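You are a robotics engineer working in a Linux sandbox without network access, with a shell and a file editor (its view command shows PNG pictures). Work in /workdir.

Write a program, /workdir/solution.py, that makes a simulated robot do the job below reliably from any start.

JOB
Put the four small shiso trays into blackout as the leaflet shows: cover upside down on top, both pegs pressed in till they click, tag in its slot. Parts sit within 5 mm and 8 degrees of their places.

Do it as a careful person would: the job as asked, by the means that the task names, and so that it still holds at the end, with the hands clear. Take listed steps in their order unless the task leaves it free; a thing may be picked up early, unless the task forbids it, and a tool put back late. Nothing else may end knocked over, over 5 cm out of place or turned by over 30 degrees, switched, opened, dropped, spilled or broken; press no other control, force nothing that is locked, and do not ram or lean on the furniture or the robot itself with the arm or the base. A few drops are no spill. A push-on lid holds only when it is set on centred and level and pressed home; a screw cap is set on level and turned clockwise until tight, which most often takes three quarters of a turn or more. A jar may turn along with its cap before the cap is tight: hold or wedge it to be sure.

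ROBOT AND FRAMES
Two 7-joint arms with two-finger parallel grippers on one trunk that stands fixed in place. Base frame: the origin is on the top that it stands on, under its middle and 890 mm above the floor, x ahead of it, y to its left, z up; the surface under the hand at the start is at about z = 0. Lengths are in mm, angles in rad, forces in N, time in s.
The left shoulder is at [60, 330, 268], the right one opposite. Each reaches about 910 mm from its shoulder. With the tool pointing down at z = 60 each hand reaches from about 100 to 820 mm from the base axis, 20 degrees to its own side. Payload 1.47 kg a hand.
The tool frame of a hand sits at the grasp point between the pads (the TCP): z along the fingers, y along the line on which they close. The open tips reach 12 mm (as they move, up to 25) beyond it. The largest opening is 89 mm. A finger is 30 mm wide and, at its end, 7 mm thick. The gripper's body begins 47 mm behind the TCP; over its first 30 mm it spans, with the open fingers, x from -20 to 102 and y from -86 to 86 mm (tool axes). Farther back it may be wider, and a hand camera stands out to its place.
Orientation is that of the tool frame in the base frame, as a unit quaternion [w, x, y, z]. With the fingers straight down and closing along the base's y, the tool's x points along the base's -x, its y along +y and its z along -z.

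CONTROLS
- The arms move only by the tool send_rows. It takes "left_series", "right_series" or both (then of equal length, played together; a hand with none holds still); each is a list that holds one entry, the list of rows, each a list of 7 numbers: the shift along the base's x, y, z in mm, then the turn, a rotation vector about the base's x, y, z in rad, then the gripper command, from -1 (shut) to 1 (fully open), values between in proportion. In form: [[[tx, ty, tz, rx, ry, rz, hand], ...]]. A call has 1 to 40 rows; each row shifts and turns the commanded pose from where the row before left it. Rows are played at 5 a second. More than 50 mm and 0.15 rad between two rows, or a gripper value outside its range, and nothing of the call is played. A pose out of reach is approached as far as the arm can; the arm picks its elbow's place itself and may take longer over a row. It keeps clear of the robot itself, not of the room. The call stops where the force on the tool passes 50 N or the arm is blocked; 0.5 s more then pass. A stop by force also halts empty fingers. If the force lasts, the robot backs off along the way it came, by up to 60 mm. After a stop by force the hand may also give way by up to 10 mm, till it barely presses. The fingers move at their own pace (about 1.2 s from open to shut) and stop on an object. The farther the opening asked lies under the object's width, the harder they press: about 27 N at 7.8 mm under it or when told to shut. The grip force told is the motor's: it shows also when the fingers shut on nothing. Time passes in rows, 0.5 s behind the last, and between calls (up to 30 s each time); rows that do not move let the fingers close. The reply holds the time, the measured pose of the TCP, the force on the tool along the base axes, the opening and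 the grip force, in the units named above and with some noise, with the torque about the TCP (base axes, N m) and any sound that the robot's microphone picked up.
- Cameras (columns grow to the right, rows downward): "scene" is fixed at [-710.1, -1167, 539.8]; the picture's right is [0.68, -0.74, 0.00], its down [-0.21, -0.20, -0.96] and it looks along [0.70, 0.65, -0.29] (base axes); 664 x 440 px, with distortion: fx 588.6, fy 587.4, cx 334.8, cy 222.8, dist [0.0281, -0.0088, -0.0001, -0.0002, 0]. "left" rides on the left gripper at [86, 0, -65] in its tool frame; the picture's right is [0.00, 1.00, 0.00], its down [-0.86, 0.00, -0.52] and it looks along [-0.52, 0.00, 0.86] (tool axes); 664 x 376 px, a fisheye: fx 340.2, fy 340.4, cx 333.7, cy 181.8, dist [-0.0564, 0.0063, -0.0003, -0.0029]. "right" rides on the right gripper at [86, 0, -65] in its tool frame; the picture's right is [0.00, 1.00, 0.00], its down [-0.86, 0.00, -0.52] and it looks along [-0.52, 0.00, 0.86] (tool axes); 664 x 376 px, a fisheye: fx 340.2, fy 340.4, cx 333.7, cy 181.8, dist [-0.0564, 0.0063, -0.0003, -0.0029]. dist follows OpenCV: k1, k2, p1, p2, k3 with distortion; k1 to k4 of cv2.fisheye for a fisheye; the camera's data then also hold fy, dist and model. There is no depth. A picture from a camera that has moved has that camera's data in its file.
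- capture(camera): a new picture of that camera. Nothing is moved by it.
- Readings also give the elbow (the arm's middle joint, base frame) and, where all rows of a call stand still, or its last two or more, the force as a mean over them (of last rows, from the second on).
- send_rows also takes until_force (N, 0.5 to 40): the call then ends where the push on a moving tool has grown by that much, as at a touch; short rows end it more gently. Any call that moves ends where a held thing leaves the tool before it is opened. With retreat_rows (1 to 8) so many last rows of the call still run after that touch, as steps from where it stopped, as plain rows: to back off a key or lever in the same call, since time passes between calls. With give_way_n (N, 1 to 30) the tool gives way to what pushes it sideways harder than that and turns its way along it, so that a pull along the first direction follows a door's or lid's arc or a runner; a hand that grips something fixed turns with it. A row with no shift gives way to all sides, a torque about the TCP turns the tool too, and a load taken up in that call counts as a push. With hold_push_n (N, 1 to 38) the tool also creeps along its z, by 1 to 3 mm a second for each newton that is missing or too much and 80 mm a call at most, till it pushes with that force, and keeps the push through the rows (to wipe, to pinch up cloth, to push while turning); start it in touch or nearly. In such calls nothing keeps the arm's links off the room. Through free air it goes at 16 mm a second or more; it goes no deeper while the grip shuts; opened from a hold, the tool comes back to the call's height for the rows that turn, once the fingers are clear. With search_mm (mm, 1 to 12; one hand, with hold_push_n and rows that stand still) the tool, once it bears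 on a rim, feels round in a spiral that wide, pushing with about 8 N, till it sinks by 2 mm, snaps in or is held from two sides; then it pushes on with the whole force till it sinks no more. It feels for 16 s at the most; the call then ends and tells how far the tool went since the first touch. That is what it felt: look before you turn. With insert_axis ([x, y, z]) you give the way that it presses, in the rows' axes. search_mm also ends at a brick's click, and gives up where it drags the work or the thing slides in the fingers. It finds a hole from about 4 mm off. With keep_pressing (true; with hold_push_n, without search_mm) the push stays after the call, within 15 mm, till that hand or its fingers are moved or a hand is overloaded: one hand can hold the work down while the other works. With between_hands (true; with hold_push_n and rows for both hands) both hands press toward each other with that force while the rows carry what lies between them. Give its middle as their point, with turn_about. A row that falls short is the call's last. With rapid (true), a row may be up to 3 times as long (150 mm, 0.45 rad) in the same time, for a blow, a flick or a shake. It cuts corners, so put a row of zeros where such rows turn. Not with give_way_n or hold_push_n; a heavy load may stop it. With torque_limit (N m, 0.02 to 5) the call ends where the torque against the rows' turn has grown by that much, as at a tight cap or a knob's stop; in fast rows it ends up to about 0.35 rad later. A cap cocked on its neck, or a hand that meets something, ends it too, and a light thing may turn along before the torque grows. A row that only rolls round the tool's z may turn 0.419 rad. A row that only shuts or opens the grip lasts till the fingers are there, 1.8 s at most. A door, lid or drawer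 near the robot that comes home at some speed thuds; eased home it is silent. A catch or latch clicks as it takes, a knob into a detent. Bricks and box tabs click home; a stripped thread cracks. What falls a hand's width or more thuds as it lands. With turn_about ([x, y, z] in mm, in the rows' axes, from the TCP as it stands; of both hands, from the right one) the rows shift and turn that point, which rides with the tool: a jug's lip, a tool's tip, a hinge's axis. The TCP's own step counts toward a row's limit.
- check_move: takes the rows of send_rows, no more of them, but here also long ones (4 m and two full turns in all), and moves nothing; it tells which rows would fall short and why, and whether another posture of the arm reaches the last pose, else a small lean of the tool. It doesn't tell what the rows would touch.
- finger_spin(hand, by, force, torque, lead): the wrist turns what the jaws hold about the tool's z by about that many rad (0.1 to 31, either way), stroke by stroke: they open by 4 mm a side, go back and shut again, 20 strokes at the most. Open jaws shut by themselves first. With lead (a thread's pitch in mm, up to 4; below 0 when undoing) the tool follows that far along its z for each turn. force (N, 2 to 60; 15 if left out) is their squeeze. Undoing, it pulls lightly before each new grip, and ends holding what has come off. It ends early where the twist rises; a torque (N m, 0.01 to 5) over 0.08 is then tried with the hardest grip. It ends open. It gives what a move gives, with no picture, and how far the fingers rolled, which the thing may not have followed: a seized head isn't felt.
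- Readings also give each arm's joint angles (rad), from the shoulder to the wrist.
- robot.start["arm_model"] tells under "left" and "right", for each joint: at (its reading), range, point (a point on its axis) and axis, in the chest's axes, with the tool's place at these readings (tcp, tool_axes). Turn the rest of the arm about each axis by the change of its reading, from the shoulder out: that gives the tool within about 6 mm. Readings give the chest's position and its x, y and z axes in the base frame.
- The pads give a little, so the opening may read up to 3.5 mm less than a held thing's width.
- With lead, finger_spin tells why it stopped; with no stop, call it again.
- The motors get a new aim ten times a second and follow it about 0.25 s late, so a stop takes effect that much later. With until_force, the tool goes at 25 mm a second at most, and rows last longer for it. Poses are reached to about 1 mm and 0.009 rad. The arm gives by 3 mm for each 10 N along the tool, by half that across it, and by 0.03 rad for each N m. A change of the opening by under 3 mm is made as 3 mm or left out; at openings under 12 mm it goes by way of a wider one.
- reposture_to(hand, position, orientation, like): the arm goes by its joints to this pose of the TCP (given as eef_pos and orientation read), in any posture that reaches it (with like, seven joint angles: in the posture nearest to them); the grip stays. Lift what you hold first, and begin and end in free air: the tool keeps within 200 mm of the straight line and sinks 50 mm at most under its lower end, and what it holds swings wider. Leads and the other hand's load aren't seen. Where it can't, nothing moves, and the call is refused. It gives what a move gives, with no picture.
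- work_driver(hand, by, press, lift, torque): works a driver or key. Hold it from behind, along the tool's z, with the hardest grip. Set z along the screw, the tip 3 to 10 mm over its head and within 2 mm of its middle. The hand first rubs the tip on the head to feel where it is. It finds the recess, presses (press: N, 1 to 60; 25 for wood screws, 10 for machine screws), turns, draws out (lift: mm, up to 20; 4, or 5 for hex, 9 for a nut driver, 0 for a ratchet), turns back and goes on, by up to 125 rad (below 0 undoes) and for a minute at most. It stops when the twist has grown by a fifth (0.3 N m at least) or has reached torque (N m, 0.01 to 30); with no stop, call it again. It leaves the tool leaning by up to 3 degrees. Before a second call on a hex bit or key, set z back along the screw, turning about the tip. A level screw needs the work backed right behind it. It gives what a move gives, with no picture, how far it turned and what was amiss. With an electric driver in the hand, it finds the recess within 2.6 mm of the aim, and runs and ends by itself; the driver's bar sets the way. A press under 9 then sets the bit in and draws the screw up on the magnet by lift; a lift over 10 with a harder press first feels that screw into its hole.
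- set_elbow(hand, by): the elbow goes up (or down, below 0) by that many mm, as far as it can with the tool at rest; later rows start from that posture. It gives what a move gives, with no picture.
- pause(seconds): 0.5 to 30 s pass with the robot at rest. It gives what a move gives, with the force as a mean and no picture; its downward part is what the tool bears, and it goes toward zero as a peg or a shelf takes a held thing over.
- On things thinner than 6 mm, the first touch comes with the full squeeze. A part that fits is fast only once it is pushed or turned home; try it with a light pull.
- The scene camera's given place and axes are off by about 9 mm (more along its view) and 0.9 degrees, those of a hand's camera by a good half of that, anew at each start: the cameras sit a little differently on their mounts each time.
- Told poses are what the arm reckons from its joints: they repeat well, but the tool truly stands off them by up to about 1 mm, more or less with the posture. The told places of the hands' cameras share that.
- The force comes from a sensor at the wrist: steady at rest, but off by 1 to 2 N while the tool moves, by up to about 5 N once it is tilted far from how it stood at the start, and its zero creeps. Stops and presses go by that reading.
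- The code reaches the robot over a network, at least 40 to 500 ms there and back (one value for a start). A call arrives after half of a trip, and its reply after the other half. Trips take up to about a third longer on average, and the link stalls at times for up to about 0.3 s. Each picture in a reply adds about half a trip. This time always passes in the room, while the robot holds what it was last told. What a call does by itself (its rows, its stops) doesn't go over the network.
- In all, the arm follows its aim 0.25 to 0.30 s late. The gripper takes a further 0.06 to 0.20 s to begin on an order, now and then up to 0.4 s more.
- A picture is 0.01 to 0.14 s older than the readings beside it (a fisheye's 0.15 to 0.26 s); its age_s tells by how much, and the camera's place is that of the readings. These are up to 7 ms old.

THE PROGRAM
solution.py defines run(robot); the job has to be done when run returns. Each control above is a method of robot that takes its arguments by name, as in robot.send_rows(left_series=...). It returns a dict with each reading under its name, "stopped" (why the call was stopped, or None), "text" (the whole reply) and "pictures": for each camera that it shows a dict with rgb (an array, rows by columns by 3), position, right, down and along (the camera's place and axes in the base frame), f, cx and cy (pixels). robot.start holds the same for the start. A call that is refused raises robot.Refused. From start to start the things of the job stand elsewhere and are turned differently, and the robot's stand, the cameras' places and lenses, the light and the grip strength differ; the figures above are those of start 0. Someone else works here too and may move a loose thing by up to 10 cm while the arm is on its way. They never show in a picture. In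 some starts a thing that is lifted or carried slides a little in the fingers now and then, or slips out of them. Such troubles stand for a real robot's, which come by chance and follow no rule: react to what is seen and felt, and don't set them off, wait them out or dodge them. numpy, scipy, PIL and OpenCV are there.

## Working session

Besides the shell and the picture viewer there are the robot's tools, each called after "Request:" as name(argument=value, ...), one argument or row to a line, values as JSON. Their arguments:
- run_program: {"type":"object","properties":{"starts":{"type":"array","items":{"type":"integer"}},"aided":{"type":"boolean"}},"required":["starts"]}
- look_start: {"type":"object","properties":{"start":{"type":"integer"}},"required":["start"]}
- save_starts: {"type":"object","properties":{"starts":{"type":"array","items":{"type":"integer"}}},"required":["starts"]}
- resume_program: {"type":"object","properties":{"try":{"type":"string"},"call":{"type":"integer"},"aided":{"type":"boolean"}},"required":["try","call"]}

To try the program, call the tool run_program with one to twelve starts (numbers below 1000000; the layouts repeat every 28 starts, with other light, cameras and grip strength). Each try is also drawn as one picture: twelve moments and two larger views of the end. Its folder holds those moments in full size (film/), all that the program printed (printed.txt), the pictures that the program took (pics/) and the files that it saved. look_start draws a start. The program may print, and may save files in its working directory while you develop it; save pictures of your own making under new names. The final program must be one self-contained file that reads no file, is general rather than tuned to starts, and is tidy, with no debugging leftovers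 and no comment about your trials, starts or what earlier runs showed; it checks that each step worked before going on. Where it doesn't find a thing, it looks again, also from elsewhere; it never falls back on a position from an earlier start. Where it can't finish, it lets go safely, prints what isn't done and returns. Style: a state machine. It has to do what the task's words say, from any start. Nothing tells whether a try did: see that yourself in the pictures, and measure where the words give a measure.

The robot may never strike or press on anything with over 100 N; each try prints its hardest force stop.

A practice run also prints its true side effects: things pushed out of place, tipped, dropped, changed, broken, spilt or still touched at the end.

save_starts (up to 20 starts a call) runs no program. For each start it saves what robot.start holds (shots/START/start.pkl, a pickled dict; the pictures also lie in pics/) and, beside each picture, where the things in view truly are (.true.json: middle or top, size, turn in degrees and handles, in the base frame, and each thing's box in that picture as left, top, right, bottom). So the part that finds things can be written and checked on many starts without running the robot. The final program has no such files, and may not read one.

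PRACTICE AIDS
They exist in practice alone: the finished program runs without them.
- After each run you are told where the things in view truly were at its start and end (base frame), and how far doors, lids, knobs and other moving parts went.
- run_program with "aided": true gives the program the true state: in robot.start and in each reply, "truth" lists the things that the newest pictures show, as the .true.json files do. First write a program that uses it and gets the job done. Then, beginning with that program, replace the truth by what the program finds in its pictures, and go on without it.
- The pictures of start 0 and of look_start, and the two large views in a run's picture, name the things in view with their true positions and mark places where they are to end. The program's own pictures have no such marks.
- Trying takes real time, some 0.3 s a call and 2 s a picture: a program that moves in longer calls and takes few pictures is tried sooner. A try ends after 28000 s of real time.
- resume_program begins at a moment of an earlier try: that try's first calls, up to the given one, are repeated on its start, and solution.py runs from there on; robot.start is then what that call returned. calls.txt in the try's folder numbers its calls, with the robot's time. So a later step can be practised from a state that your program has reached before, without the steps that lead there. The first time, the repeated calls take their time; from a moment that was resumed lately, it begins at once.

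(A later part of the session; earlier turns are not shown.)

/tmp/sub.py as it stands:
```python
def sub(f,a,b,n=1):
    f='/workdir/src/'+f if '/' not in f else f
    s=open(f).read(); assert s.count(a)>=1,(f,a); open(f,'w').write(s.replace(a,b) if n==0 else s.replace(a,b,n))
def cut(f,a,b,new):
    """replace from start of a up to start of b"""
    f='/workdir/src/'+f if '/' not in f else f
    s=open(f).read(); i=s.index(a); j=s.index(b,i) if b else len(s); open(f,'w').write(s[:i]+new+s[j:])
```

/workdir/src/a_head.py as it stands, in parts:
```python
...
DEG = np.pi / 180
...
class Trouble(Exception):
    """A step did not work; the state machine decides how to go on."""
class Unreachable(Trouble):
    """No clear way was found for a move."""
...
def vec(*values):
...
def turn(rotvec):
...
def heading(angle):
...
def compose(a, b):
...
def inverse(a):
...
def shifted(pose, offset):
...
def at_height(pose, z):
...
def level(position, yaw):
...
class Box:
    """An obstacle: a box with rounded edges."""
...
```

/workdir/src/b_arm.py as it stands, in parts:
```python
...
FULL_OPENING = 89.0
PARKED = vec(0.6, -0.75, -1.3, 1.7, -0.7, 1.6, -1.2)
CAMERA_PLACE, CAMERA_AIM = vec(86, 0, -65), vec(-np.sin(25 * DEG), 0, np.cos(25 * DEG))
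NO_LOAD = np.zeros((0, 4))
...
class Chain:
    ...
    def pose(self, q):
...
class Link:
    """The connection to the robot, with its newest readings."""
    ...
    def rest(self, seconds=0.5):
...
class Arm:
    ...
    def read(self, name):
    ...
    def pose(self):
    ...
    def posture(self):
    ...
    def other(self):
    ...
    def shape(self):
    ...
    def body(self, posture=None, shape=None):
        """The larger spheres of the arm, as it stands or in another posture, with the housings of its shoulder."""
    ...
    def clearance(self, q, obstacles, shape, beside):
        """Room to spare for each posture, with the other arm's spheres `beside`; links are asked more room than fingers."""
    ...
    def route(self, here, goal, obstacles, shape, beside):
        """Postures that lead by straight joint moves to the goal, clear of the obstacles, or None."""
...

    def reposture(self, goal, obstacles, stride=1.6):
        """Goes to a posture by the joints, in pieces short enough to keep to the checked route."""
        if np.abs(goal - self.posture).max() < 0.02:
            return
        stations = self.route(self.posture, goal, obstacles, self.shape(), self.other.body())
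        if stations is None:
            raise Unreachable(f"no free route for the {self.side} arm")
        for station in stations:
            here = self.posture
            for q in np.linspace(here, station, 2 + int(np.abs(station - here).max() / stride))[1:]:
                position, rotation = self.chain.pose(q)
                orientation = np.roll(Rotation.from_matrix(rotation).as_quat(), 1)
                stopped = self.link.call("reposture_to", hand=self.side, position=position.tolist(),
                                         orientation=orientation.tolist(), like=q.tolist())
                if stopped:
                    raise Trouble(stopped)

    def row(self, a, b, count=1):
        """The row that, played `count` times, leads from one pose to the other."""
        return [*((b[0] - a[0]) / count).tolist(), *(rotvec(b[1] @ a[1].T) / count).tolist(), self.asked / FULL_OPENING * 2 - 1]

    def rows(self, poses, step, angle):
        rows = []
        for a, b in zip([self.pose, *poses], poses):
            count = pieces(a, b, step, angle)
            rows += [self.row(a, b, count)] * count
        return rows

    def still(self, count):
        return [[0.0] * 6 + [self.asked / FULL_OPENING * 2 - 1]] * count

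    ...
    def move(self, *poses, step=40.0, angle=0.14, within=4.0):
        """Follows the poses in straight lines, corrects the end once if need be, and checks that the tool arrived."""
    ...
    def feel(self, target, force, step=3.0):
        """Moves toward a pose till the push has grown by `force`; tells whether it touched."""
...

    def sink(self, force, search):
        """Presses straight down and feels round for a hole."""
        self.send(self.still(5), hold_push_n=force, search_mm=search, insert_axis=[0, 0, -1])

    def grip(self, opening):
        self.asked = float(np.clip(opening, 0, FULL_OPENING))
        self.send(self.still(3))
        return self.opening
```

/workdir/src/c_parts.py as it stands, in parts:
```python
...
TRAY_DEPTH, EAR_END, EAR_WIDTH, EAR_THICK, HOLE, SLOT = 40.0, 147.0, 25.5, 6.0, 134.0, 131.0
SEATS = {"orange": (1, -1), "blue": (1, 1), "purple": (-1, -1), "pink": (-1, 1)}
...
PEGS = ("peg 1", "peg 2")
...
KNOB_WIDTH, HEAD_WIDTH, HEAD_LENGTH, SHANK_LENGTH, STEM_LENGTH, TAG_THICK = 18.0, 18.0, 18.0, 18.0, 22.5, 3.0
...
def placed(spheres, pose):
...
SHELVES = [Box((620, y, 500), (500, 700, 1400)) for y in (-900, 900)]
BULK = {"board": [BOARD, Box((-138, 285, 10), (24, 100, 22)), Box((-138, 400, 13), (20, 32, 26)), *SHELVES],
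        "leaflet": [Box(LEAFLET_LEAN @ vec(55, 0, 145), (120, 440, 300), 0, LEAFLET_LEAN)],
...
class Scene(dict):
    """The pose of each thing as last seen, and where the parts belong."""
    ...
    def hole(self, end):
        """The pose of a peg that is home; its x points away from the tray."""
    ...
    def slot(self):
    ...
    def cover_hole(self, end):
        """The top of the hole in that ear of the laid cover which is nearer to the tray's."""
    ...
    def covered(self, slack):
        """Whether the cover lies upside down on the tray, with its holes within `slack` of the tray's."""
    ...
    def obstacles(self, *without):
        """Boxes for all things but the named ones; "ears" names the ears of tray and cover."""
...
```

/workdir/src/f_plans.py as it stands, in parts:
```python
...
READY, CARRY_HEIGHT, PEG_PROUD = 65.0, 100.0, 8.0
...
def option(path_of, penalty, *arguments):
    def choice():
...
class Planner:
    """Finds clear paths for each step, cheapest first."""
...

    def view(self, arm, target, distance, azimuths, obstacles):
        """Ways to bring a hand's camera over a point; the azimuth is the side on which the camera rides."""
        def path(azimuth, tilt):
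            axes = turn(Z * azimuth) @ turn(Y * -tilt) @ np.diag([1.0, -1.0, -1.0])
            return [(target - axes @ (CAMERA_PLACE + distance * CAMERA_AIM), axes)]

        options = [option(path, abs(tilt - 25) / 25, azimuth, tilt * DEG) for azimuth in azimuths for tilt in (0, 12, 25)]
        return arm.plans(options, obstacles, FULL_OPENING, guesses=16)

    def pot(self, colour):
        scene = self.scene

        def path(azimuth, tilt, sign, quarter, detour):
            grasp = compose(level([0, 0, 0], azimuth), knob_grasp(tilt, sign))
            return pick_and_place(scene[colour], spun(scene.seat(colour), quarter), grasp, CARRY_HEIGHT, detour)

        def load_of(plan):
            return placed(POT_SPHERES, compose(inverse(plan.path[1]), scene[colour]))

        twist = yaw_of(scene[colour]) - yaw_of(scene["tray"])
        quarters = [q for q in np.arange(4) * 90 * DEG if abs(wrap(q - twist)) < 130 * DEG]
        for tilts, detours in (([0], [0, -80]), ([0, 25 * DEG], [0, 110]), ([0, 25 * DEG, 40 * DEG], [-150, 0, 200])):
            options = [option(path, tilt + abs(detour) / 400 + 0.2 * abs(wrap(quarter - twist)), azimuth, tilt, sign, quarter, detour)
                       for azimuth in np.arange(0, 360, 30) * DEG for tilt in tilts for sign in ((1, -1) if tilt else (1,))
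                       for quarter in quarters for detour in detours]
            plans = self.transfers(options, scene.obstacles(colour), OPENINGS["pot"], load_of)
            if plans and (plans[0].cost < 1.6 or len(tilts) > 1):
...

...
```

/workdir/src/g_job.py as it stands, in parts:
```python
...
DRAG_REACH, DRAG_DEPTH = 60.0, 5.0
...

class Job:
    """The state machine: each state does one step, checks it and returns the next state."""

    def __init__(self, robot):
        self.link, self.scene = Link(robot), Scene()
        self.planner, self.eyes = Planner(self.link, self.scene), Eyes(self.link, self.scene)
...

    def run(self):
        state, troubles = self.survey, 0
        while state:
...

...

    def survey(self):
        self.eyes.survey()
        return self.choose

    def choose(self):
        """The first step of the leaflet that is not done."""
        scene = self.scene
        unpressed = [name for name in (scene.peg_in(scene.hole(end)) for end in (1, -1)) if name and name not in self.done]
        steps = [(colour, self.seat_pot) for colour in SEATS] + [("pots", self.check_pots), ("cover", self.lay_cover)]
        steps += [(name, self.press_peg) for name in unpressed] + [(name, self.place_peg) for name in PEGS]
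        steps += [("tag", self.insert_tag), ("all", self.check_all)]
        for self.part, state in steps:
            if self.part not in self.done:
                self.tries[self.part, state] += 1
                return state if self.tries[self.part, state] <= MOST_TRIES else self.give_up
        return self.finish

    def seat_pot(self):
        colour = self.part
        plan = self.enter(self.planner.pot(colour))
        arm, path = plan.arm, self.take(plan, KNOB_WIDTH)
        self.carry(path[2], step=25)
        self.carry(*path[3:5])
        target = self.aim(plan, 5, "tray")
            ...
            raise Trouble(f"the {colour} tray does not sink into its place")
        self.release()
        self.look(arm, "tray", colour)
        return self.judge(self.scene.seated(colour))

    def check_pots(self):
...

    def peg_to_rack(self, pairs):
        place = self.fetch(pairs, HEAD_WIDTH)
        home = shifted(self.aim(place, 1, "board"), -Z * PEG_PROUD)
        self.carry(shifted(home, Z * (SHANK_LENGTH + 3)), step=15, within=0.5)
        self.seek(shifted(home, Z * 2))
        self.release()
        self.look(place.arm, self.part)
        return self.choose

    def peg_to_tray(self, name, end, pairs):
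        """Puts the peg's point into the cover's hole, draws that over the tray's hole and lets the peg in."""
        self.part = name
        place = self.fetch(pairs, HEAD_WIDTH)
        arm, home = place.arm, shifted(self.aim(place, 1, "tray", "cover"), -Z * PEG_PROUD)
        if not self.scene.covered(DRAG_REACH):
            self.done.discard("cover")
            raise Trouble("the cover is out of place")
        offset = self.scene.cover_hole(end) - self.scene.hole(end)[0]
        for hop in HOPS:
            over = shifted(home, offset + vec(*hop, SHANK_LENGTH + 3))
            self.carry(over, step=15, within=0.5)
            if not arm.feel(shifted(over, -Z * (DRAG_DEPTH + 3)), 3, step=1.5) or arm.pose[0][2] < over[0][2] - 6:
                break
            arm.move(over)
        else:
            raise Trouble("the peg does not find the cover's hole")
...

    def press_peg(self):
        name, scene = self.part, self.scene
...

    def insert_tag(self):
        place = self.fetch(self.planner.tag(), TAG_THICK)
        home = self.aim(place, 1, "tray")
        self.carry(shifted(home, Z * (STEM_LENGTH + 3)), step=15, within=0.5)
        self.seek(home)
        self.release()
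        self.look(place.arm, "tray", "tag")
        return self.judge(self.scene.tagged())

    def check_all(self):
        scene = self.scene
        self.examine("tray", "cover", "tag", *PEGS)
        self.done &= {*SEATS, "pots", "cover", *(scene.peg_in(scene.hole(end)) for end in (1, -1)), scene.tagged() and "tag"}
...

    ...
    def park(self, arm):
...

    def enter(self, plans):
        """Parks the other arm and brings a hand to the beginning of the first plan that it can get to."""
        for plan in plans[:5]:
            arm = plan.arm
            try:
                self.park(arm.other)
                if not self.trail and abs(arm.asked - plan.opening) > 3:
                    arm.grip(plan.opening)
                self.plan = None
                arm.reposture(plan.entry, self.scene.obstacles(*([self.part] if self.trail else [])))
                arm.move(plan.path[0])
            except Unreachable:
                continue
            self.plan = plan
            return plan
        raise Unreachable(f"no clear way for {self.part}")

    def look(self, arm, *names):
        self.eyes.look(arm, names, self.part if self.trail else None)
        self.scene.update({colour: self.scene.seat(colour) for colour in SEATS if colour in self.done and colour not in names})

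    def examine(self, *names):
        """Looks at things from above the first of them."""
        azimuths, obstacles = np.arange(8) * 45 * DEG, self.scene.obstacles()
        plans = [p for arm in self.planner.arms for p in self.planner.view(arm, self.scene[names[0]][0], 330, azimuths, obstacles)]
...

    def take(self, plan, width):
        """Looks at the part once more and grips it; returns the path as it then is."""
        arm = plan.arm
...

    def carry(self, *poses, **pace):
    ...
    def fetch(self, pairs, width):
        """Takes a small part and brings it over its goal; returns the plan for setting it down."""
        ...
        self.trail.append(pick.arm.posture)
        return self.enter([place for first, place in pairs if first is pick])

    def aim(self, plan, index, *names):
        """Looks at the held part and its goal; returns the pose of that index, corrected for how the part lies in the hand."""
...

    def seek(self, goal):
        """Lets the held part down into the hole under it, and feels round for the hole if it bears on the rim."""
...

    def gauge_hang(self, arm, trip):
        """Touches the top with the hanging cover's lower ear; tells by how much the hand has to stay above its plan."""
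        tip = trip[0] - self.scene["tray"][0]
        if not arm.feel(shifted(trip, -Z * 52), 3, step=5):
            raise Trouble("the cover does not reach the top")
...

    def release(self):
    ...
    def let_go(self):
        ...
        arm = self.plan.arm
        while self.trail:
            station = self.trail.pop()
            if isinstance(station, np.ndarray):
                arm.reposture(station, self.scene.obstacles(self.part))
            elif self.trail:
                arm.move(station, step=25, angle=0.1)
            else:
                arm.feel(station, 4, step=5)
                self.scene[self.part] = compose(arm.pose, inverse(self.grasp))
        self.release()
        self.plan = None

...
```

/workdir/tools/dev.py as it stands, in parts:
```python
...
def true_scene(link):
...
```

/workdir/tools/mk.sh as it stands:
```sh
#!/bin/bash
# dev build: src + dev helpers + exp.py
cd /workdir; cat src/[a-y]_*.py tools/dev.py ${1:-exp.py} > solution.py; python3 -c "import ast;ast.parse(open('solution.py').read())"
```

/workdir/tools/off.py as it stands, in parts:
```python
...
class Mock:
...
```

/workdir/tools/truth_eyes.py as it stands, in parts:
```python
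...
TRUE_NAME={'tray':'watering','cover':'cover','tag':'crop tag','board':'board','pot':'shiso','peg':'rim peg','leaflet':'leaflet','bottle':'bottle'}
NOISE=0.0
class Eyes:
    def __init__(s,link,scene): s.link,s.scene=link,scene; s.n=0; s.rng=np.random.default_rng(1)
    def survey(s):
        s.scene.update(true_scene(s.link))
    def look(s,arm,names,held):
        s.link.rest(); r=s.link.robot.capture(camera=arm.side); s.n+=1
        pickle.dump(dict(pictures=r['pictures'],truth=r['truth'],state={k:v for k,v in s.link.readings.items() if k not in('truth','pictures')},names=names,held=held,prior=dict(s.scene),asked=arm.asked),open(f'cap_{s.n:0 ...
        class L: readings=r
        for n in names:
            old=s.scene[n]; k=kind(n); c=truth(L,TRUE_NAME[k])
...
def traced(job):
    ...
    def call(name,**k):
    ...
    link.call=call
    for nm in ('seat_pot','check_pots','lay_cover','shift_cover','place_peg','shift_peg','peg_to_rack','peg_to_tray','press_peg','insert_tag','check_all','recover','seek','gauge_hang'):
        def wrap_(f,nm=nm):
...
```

View /tmp/m.png

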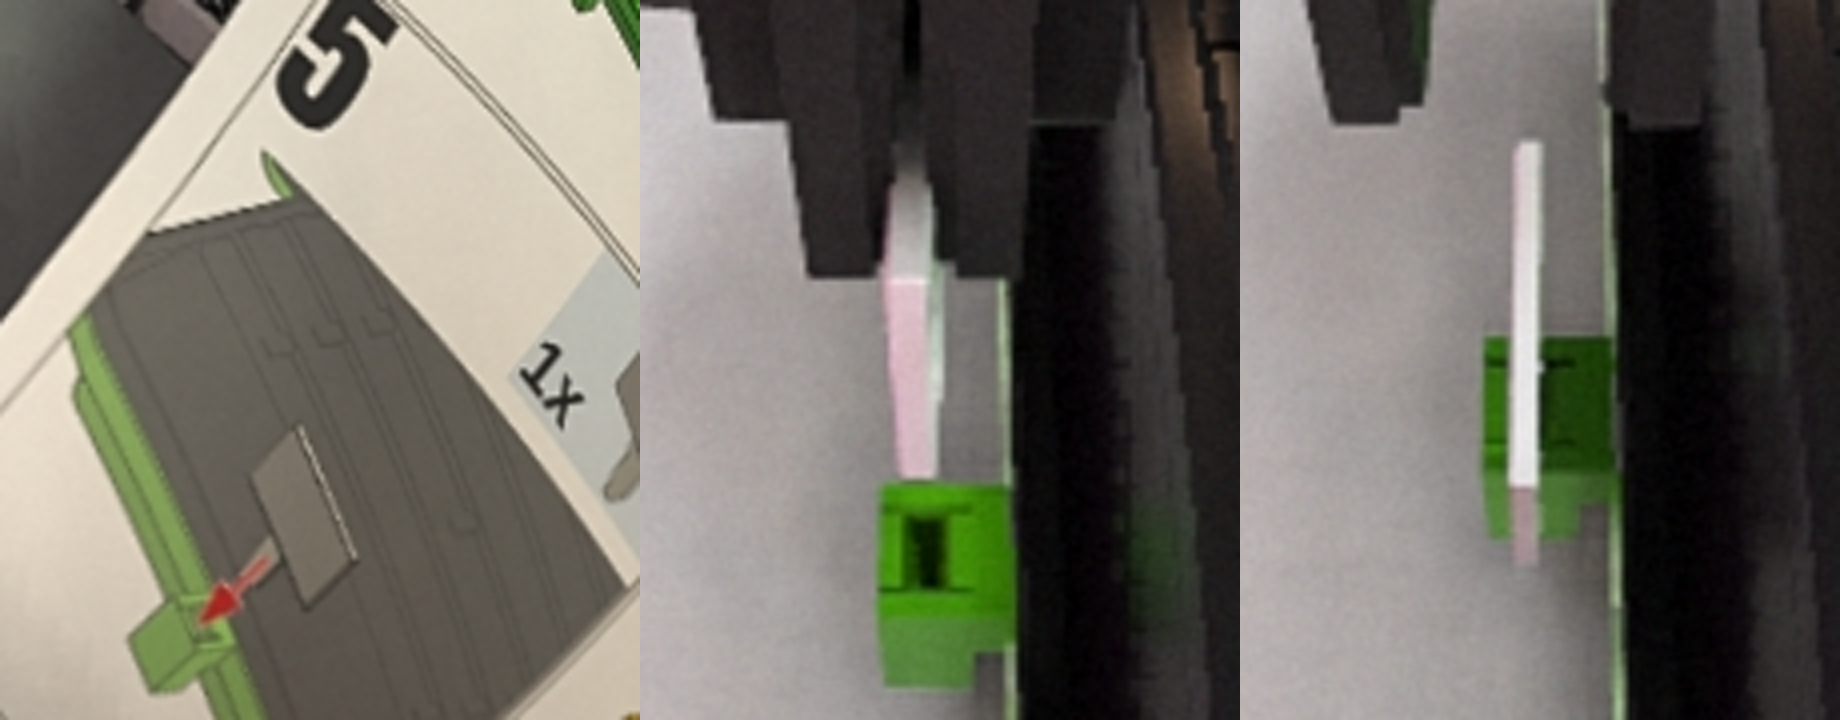

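```bash
cd /workdir && cat > /tmp/e.py <<'E'
exec(open('/tmp/sub.py').read())
cut('b_arm.py','    def reposture(self','    def row(self','''    def reposture(self, goal, obstacles, stride=1.6):
        """Goes to a posture by the joints, in pieces short enough to keep to the checked route."""
        if np.abs(goal - self.posture).max() < 0.02:
            return
        stations = self.route(self.posture, goal, obstacles, self.shape(), self.other.body())
        if stations is None:
            raise Unreachable(f"no free route for the {self.side} arm")
        for station in stations:
            here = self.posture
            postures = np.linspace(here, station, 2 + int(np.abs(station - here).max() / stride))
            for a, b in zip(postures, postures[1:]):
                self.glide(a, b)

    def glide(self, a, b):
        """One move by the joints, or two shorter ones where the robot refuses it."""
        position, rotation = self.chain.pose(b)
        orientation = np.roll(Rotation.from_matrix(rotation).as_quat(), 1)
        try:
            stopped = self.link.call("reposture_to", hand=self.side, position=position.tolist(),
                                     orientation=orientation.tolist(), like=b.tolist())
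        except Unreachable:
            if np.abs(b - a).max() < 0.12:
                raise
            self.glide(a, (a + b) / 2)
            self.glide((a + b) / 2, b)
        else:
            if stopped:
                raise Trouble(stopped)

''')
cut('b_arm.py','    def sink(self','    def grip(self','')
sub('c_parts.py','BULK = {"board"','BULK = {"unseen": [Box((450, 0, 130), (600, 2200, 300)), *[box.placed(level([320, 0, 0], 0)) for box in SHELVES]],\n        "board"')
cut('f_plans.py','    def view(self','    def pot(self','''    def view(self, arms, target, distance, azimuths, slants):
        """Ways to have a hand's camera look at a point, so far off the vertical; the azimuth is the side on which it rides."""
        def path(azimuth, slant):
            axes = turn(Z * azimuth) @ turn(Y * (slant - CAMERA_SLANT)) @ np.diag([1.0, -1.0, -1.0])
            return [(target - axes @ (CAMERA_PLACE + distance * CAMERA_AIM), axes)]

        options = [option(path, (j + k) / 2, azimuth * DEG, slant * DEG) for j, azimuth in enumerate(azimuths) for k, slant in enumerate(slants)]
        return sorted((p for arm in arms for p in arm.plans(options, self.scene.obstacles(), FULL_OPENING, guesses=16)), key=lambda p: p.cost)

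''')
sub('f_plans.py','option(path, (j + k) / 2, azimuth * DEG, slant * DEG) for j, azimuth in enumerate(azimuths) for k, slant in enumerate(slants)','option(path, k / 2, azimuth * DEG, slant * DEG) for azimuth in azimuths for k, slant in enumerate(slants)')
sub('b_arm.py','CAMERA_PLACE, CAMERA_AIM = vec(86, 0, -65), vec(-np.sin(25 * DEG), 0, np.cos(25 * DEG))','CAMERA_PLACE, CAMERA_SLANT = vec(86, 0, -65), 25 * DEG\nCAMERA_AIM = vec(-np.sin(CAMERA_SLANT), 0, np.cos(CAMERA_SLANT))')
g='g_job.py'
cut(g,'HOPS = ','\n\nclass Job','''ROUND_HOPS = [Z * 0] + [heading(angle * DEG) * r for r, step in ((2.3, 60), (4.4, 40)) for angle in range(0, 360, step)]
SLOT_HOPS = [vec(x, y, 0) for y in (0, 2, -2, 4, -4) for x in (0, 1.3, -1.3, 2.6, -2.6)]
ALL_ROUND = range(0, 360, 45)
# Views of the left hand, mirrored for the right one: x, y, azimuth of the camera.
OVERVIEW = [(330, 580, 180), (350, 420, 90), (330, 180, 180), (350, 0, -90)]
''')
cut(g,'    def survey(self)','    def choose(self)','''    def survey(self):
        """Looks over the whole top with both hands and finds the things on it."""
        pictures = []
        for arm, side in zip(self.planner.arms, (1, -1)):
            for x, y, azimuth in OVERVIEW:
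                plans = self.planner.view([arm], vec(x, y * side, 0), 470, [azimuth * side + a for a in (0, 20, -20)], (0, 10))
                if plans:
                    pictures.append(self.eyes.picture(self.enter(plans).arm))
        self.eyes.find(pictures)
        return self.calibrate

    def calibrate(self):
        """Each hand sees the same thing from near by and from several sides, which shows how its camera sits."""
        for arm in self.planner.arms:
            distances = {name: np.linalg.norm((self.scene[name][0] - arm.chain.base)[:2]) for name in ("tray", *SEATS, "cover")}
            name = min(distances, key=lambda name: abs(distances[name] - 350) - 150 * (name == "tray"))
            for azimuth in (0, 120, 240):
                plans = self.planner.view([arm], self.scene[name][0], 240, range(azimuth, azimuth + 80, 25), (12, 25, 0))
                if plans:
                    self.eyes.review(self.eyes.picture(self.enter(plans).arm))
        return self.choose

''')
cut(g,'    def peg_to_rack(self','    def press_peg(self','''    def peg_to_rack(self, pairs):
        place = self.fetch(pairs, HEAD_WIDTH)
        self.seek(shifted(self.aim(place, 1, "board"), Z * (SHANK_LENGTH - PEG_PROUD)), SHANK_LENGTH - 2, ROUND_HOPS)
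        self.release()
        self.look(place.arm, self.part)
        return self.choose

    def peg_to_tray(self, name, end, pairs):
        """Puts the peg's point into the cover's hole, draws that over the tray's hole and lets the peg in."""
        self.part = name
        place = self.fetch(pairs, HEAD_WIDTH)
        rim = shifted(self.aim(place, 1, "tray", "cover"), Z * (SHANK_LENGTH - EAR_THICK - PEG_PROUD))
        if not self.scene.covered(DRAG_REACH):
            self.done.discard("cover")
            raise Trouble("the cover is out of place")
        offset = self.scene.cover_hole(end) - self.scene.hole(end)[0]
        hop = self.seek(shifted(rim, offset + Z * EAR_THICK), DRAG_DEPTH, ROUND_HOPS)
        rim = shifted(rim, hop / 2)
        place.arm.move(shifted(rim, Z * (1.5 + max(0, offset[2]))), step=5)
        self.seek(rim, 5.5, ROUND_HOPS)
        self.release()
        self.look(place.arm, "tray", "cover", name)
        return self.choose

''')
cut(g,'        home = self.aim(place, 1, "tray")\n','        self.release()\n        self.look(place.arm, "tray", "tag")','''        home = self.aim(place, 1, "tray")
        self.seek(shifted(home, Z * STEM_LENGTH), STEM_LENGTH + 1, [self.scene["tray"][1] @ hop for hop in SLOT_HOPS])
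        if place.arm.pose[0][2] > home[0][2] + 2:
            place.arm.feel(shifted(place.arm.pose, Z * (home[0][2] - 1 - place.arm.pose[0][2])), 8, step=1.5)
        self.scene["tag"] = self.scene.slot()
''')
cut(g,'    def enter(self','    def look(self','''    def enter(self, plans):
        """Parks the other arm and brings a hand to the beginning of the first plan that it can get to."""
        for plan in plans[:5]:
            arm = plan.arm
            try:
                if not self.trail:
                    self.plan = None
                    self.park(arm.other)
                    if abs(arm.asked - plan.opening) > 3:
                        arm.grip(plan.opening)
                arm.reposture(plan.entry, self.scene.obstacles(*([self.part] if self.trail else [])))
                arm.move(plan.path[0])
            except Unreachable as reason:
                print(reason)
                continue
            self.plan = plan
            return plan
        raise Unreachable(f"no clear way for {self.part}")

''')
cut(g,'        azimuths, obstacles = np.arange(8)','\n    def take(self','''        self.look(self.enter(self.planner.view(self.planner.arms, self.scene[names[0]][0], 330, ALL_ROUND, slants)).arm, *names)
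''')
sub(g,'def examine(self, *names):','def examine(self, *names, slants=(0, 13, 25)):')
sub(g,'''        self.release()
        self.examine("tray", "cover")
''','''        self.release()
        self.examine("tray", "cover", slants=ASLANT)
        self.examine("tray", "cover")
''')
sub(g,'ALL_ROUND = range(0, 360, 45)','ALL_ROUND, ASLANT = range(0, 360, 45), (50, 40, 25)')
sub(g,'self.examine("tray", "cover", "tag", *PEGS)','self.examine("tray", "cover", "tag", *PEGS, slants=ASLANT)')
sub(g,'''        return self.enter([place for first, place in pairs if first is pick])
''','''        place = self.enter([place for first, place in pairs if first is pick])
        self.trail.append(place.path[0])
        return place
''')
cut(g,'    def seek(self','    def gauge_hang','''    def seek(self, rim, depth, hops):
        """Lets the held part into a hole, `depth` below the pose in which its end is level with the rim.

        Where it bears on the rim it tries beside that; returns the hop that let it in."""
        arm = self.plan.arm
        if arm.pose[0][2] > rim[0][2] + 20:
            self.carry(shifted(rim, Z * 12), step=20)
            if arm.feel(shifted(rim, Z * 2), 3, step=3):
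                rim = at_height(rim, arm.pose[0][2])
        for hop in hops:
            arm.move(shifted(rim, hop + Z * 1.5), within=0.6)
            if not arm.feel(shifted(rim, hop - Z * depth), 5, step=1.5) or arm.pose[0][2] < rim[0][2] - 2.5:
                self.scene[self.part] = compose(arm.pose, inverse(self.grasp))
                return hop
            arm.move(shifted(rim, hop + Z * 1.5))
        raise Trouble(f"{self.part} does not find its hole")

''')
sub(g,"        tip = trip[0] - self.scene[\"tray\"][0]\n","")
cut(g,'        while self.trail:\n','        self.release()\n        self.plan = None','''        while self.trail:
            station = self.trail.pop()
            if not self.trail:
                arm.feel(station, 4, step=5)
                self.scene[self.part] = compose(arm.pose, inverse(self.grasp))
            elif isinstance(station, np.ndarray):
                arm.reposture(station, self.scene.obstacles(self.part))
            else:
                arm.move(station, step=25, angle=0.1)
''')
t='/workdir/tools/truth_eyes.py'
cut(t,'    def survey(s):','    def look(s','''    def picture(s,arm,names=(),held=None):
        s.link.rest(); r=s.link.robot.capture(camera=arm.side); s.n+=1
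        pickle.dump(dict(pictures=r['pictures'],truth=r['truth'],state={k:v for k,v in s.link.readings.items() if k not in('truth','pictures')},names=names,held=held,prior=dict(s.scene),asked=arm.asked),open(f'cap_{s.n:03d}.pkl','wb'))
        return r
    def find(s,pictures):
        class L: readings=s.link.robot.start
        del s.scene['unseen']; s.scene.update(true_scene(L))
    def review(s,p): pass
''')
cut(t,"        s.link.rest(); r=s.link.robot.capture(camera=arm.side); s.n+=1\n        pickle.dump(dict(pictures=r['pictures'],truth=r['truth'],state={k:v for k,v in s.link.readings.items() if k not in('truth','pictures')},names=names,held=held,prior=dict(s.scene),asked=arm.asked),open(f'cap_{s.n:03d}.pkl','wb'))\n        class L: readings=r\n","        class L: readings=r","        r=s.picture(arm,names,held)\n")
sub(t,'NOISE=0.0','NOISE=0.6')
sub(t,"('seat_pot',","('survey','calibrate','seat_pot',")
sub(g,'self.link, self.scene = Link(robot), Scene()','self.link, self.scene = Link(robot), Scene(unseen=level([0, 0, 0], 0))')
E
python3 /tmp/e.py && sed -n 10,26p tools/truth_eyes.py | cut -c1-150 && cat > /tmp/t12.py <<'E'
import sys
exec(open('/workdir/tools/off.py').read())
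link=Link(Mock(int(sys.argv[1]))); scene=Scene(unseen=level([0,0,0],0)); pl=Planner(link,scene)
for arm,side in zip(pl.arms,(1,-1)):
    print(arm.side,'now',arm.clearance(arm.posture[None],scene.obstacles(),arm.shape(),arm.other.body()),'parked',arm.chain.pose(PARKED)[0],arm.clearance(PARKED[None],scene.obstacles(),arm.shape(),arm.other.body()), arm.route(arm.posture,PARKED,scene.obstacles(),arm.shape(),arm.other.body()))
    for x,y,az in OVERVIEW:
        P=pl.view([arm],vec(x,y*side,0),470,[az*side+a for a in (0,20,-20)],(0,10))
        print('  ',x,y,az,len(P),*( [round(P[0].cost,1),np.array(P[0].choice.arguments)/DEG,P[0].entry,P[0].path[0][0]] if P else []))
E
python3 /tmp/t12.py 0; python3 - <<'E'
import pickle
print([tuple(round(pickle.load(open(f'/workdir/shots/{k}/start.pkl','rb'))[s+'_eef_pos'][2]) for s in('left','right')) for k in range(28)])
E
```

```text
class Eyes:
    def __init__(s,link,scene): s.link,s.scene=link,scene; s.n=0; s.rng=np.random.default_rng(1)
    def picture(s,arm,names=(),held=None):
        s.link.rest(); r=s.link.robot.capture(camera=arm.side); s.n+=1
        pickle.dump(dict(pictures=r['pictures'],truth=r['truth'],state={k:v for k,v in s.link.readings.items() if k not in('truth','pictures')},names=
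        return r
    def find(s,pictures):
        class L: readings=s.link.robot.start
        del s.scene['unseen']; s.scene.update(true_scene(L))
    def review(s,p): pass
    def look(s,arm,names,held):
        r=s.picture(arm,names,held)
        class L: readings=r
        for n in names:
            old=s.scene[n]; k=kind(n); c=truth(L,TRUE_NAME[k])
            mid={'pot':31.5,'tag':25,'cover':-20,'tray':-20}.get(k,0)
            centre=old[0]+old[1][:,2]*mid
left now [26.69] parked [233.71 783.75 337.73] [42.51] [array([ 0.6 , -0.75, -1.3 ,  1.7 , -0.7 ,  1.6 , -1.2 ])]
   330 580 180 29 0.7 [160.   0.] [-0.76 -0.04  0.32  1.67 -0.3   1.82  2.32] [377.43 562.74 374.74]
   350 420 90 32 0.6 [90.  0.] [-0.3  -0.67  0.35  2.23 -0.22  1.54  1.55] [350.   369.53 374.74]
   330 180 180 26 0.2 [200.   0.] [-0.1  -0.15  0.28  1.77  0.27  1.9  -2.58] [377.43 197.26 374.74]
   350 0 -90 33 0.3 [-110.    0.] [ 0.38 -0.3   0.11  2.    0.47  1.4  -1.51] [367.26  47.43 374.74]
right now [35.64] parked [ 233.68 -783.91  337.83] [42.62] [array([ 0.6 , -0.75, -1.3 ,  1.7 , -0.7 ,  1.6 , -1.2 ])]
   330 580 180 25 0.9 [-180.    0.] [-1.5   0.18  1.1   1.5  -0.34  1.97  2.7 ] [ 380.47 -580.    374.74]
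   350 420 90 27 0.6 [-90.   0.] [-0.14 -0.63  0.24  2.22 -0.29  1.57  1.63] [ 350.   -369.53  374.74]
   330 180 180 22 0.2 [-200.    0.] [ 0.84 -0.18 -0.55  1.77  0.18  1.86 -2.46] [ 377.43 -197.26  374.74]
   350 0 -90 31 0.3 [90.  0.] [ 1.07 -0.52 -0.38  2.19  0.16  1.15 -0.9 ] [350.   -50.47 374.74]
[(319, 336), (348, 321), (325, 293), (337, 321), (362, 360), (310, 277), (288, 324), (337, 332), (288, 343), (280, 312), (261, 341), (353, 306), (305, 356), (288, 326), (347, 347), (286, 313), (265, 300), (362, 254), (263, 353), (296, 291), (266, 290), (308, 307), (330, 282), (272, 260), (251, 296), (325, 272), (324, 290), (346, 282)]
```

```bash
cd /workdir && cat > /tmp/e.py <<'E'
exec(open('/tmp/sub.py').read())
g='g_job.py'
sub(g,'state, troubles = self.survey, 0','state, troubles = self.raise_hands, 0')
sub(g,'    def survey(self):','''    def raise_hands(self):
        for arm in self.planner.arms:
            arm.move(at_height(arm.pose, max(arm.pose[0][2], 360)))
        return self.survey

    def survey(self):''')
E
python3 /tmp/e.py; tools/mk.sh tools/truth_eyes.py
```

```text
(no output)
```

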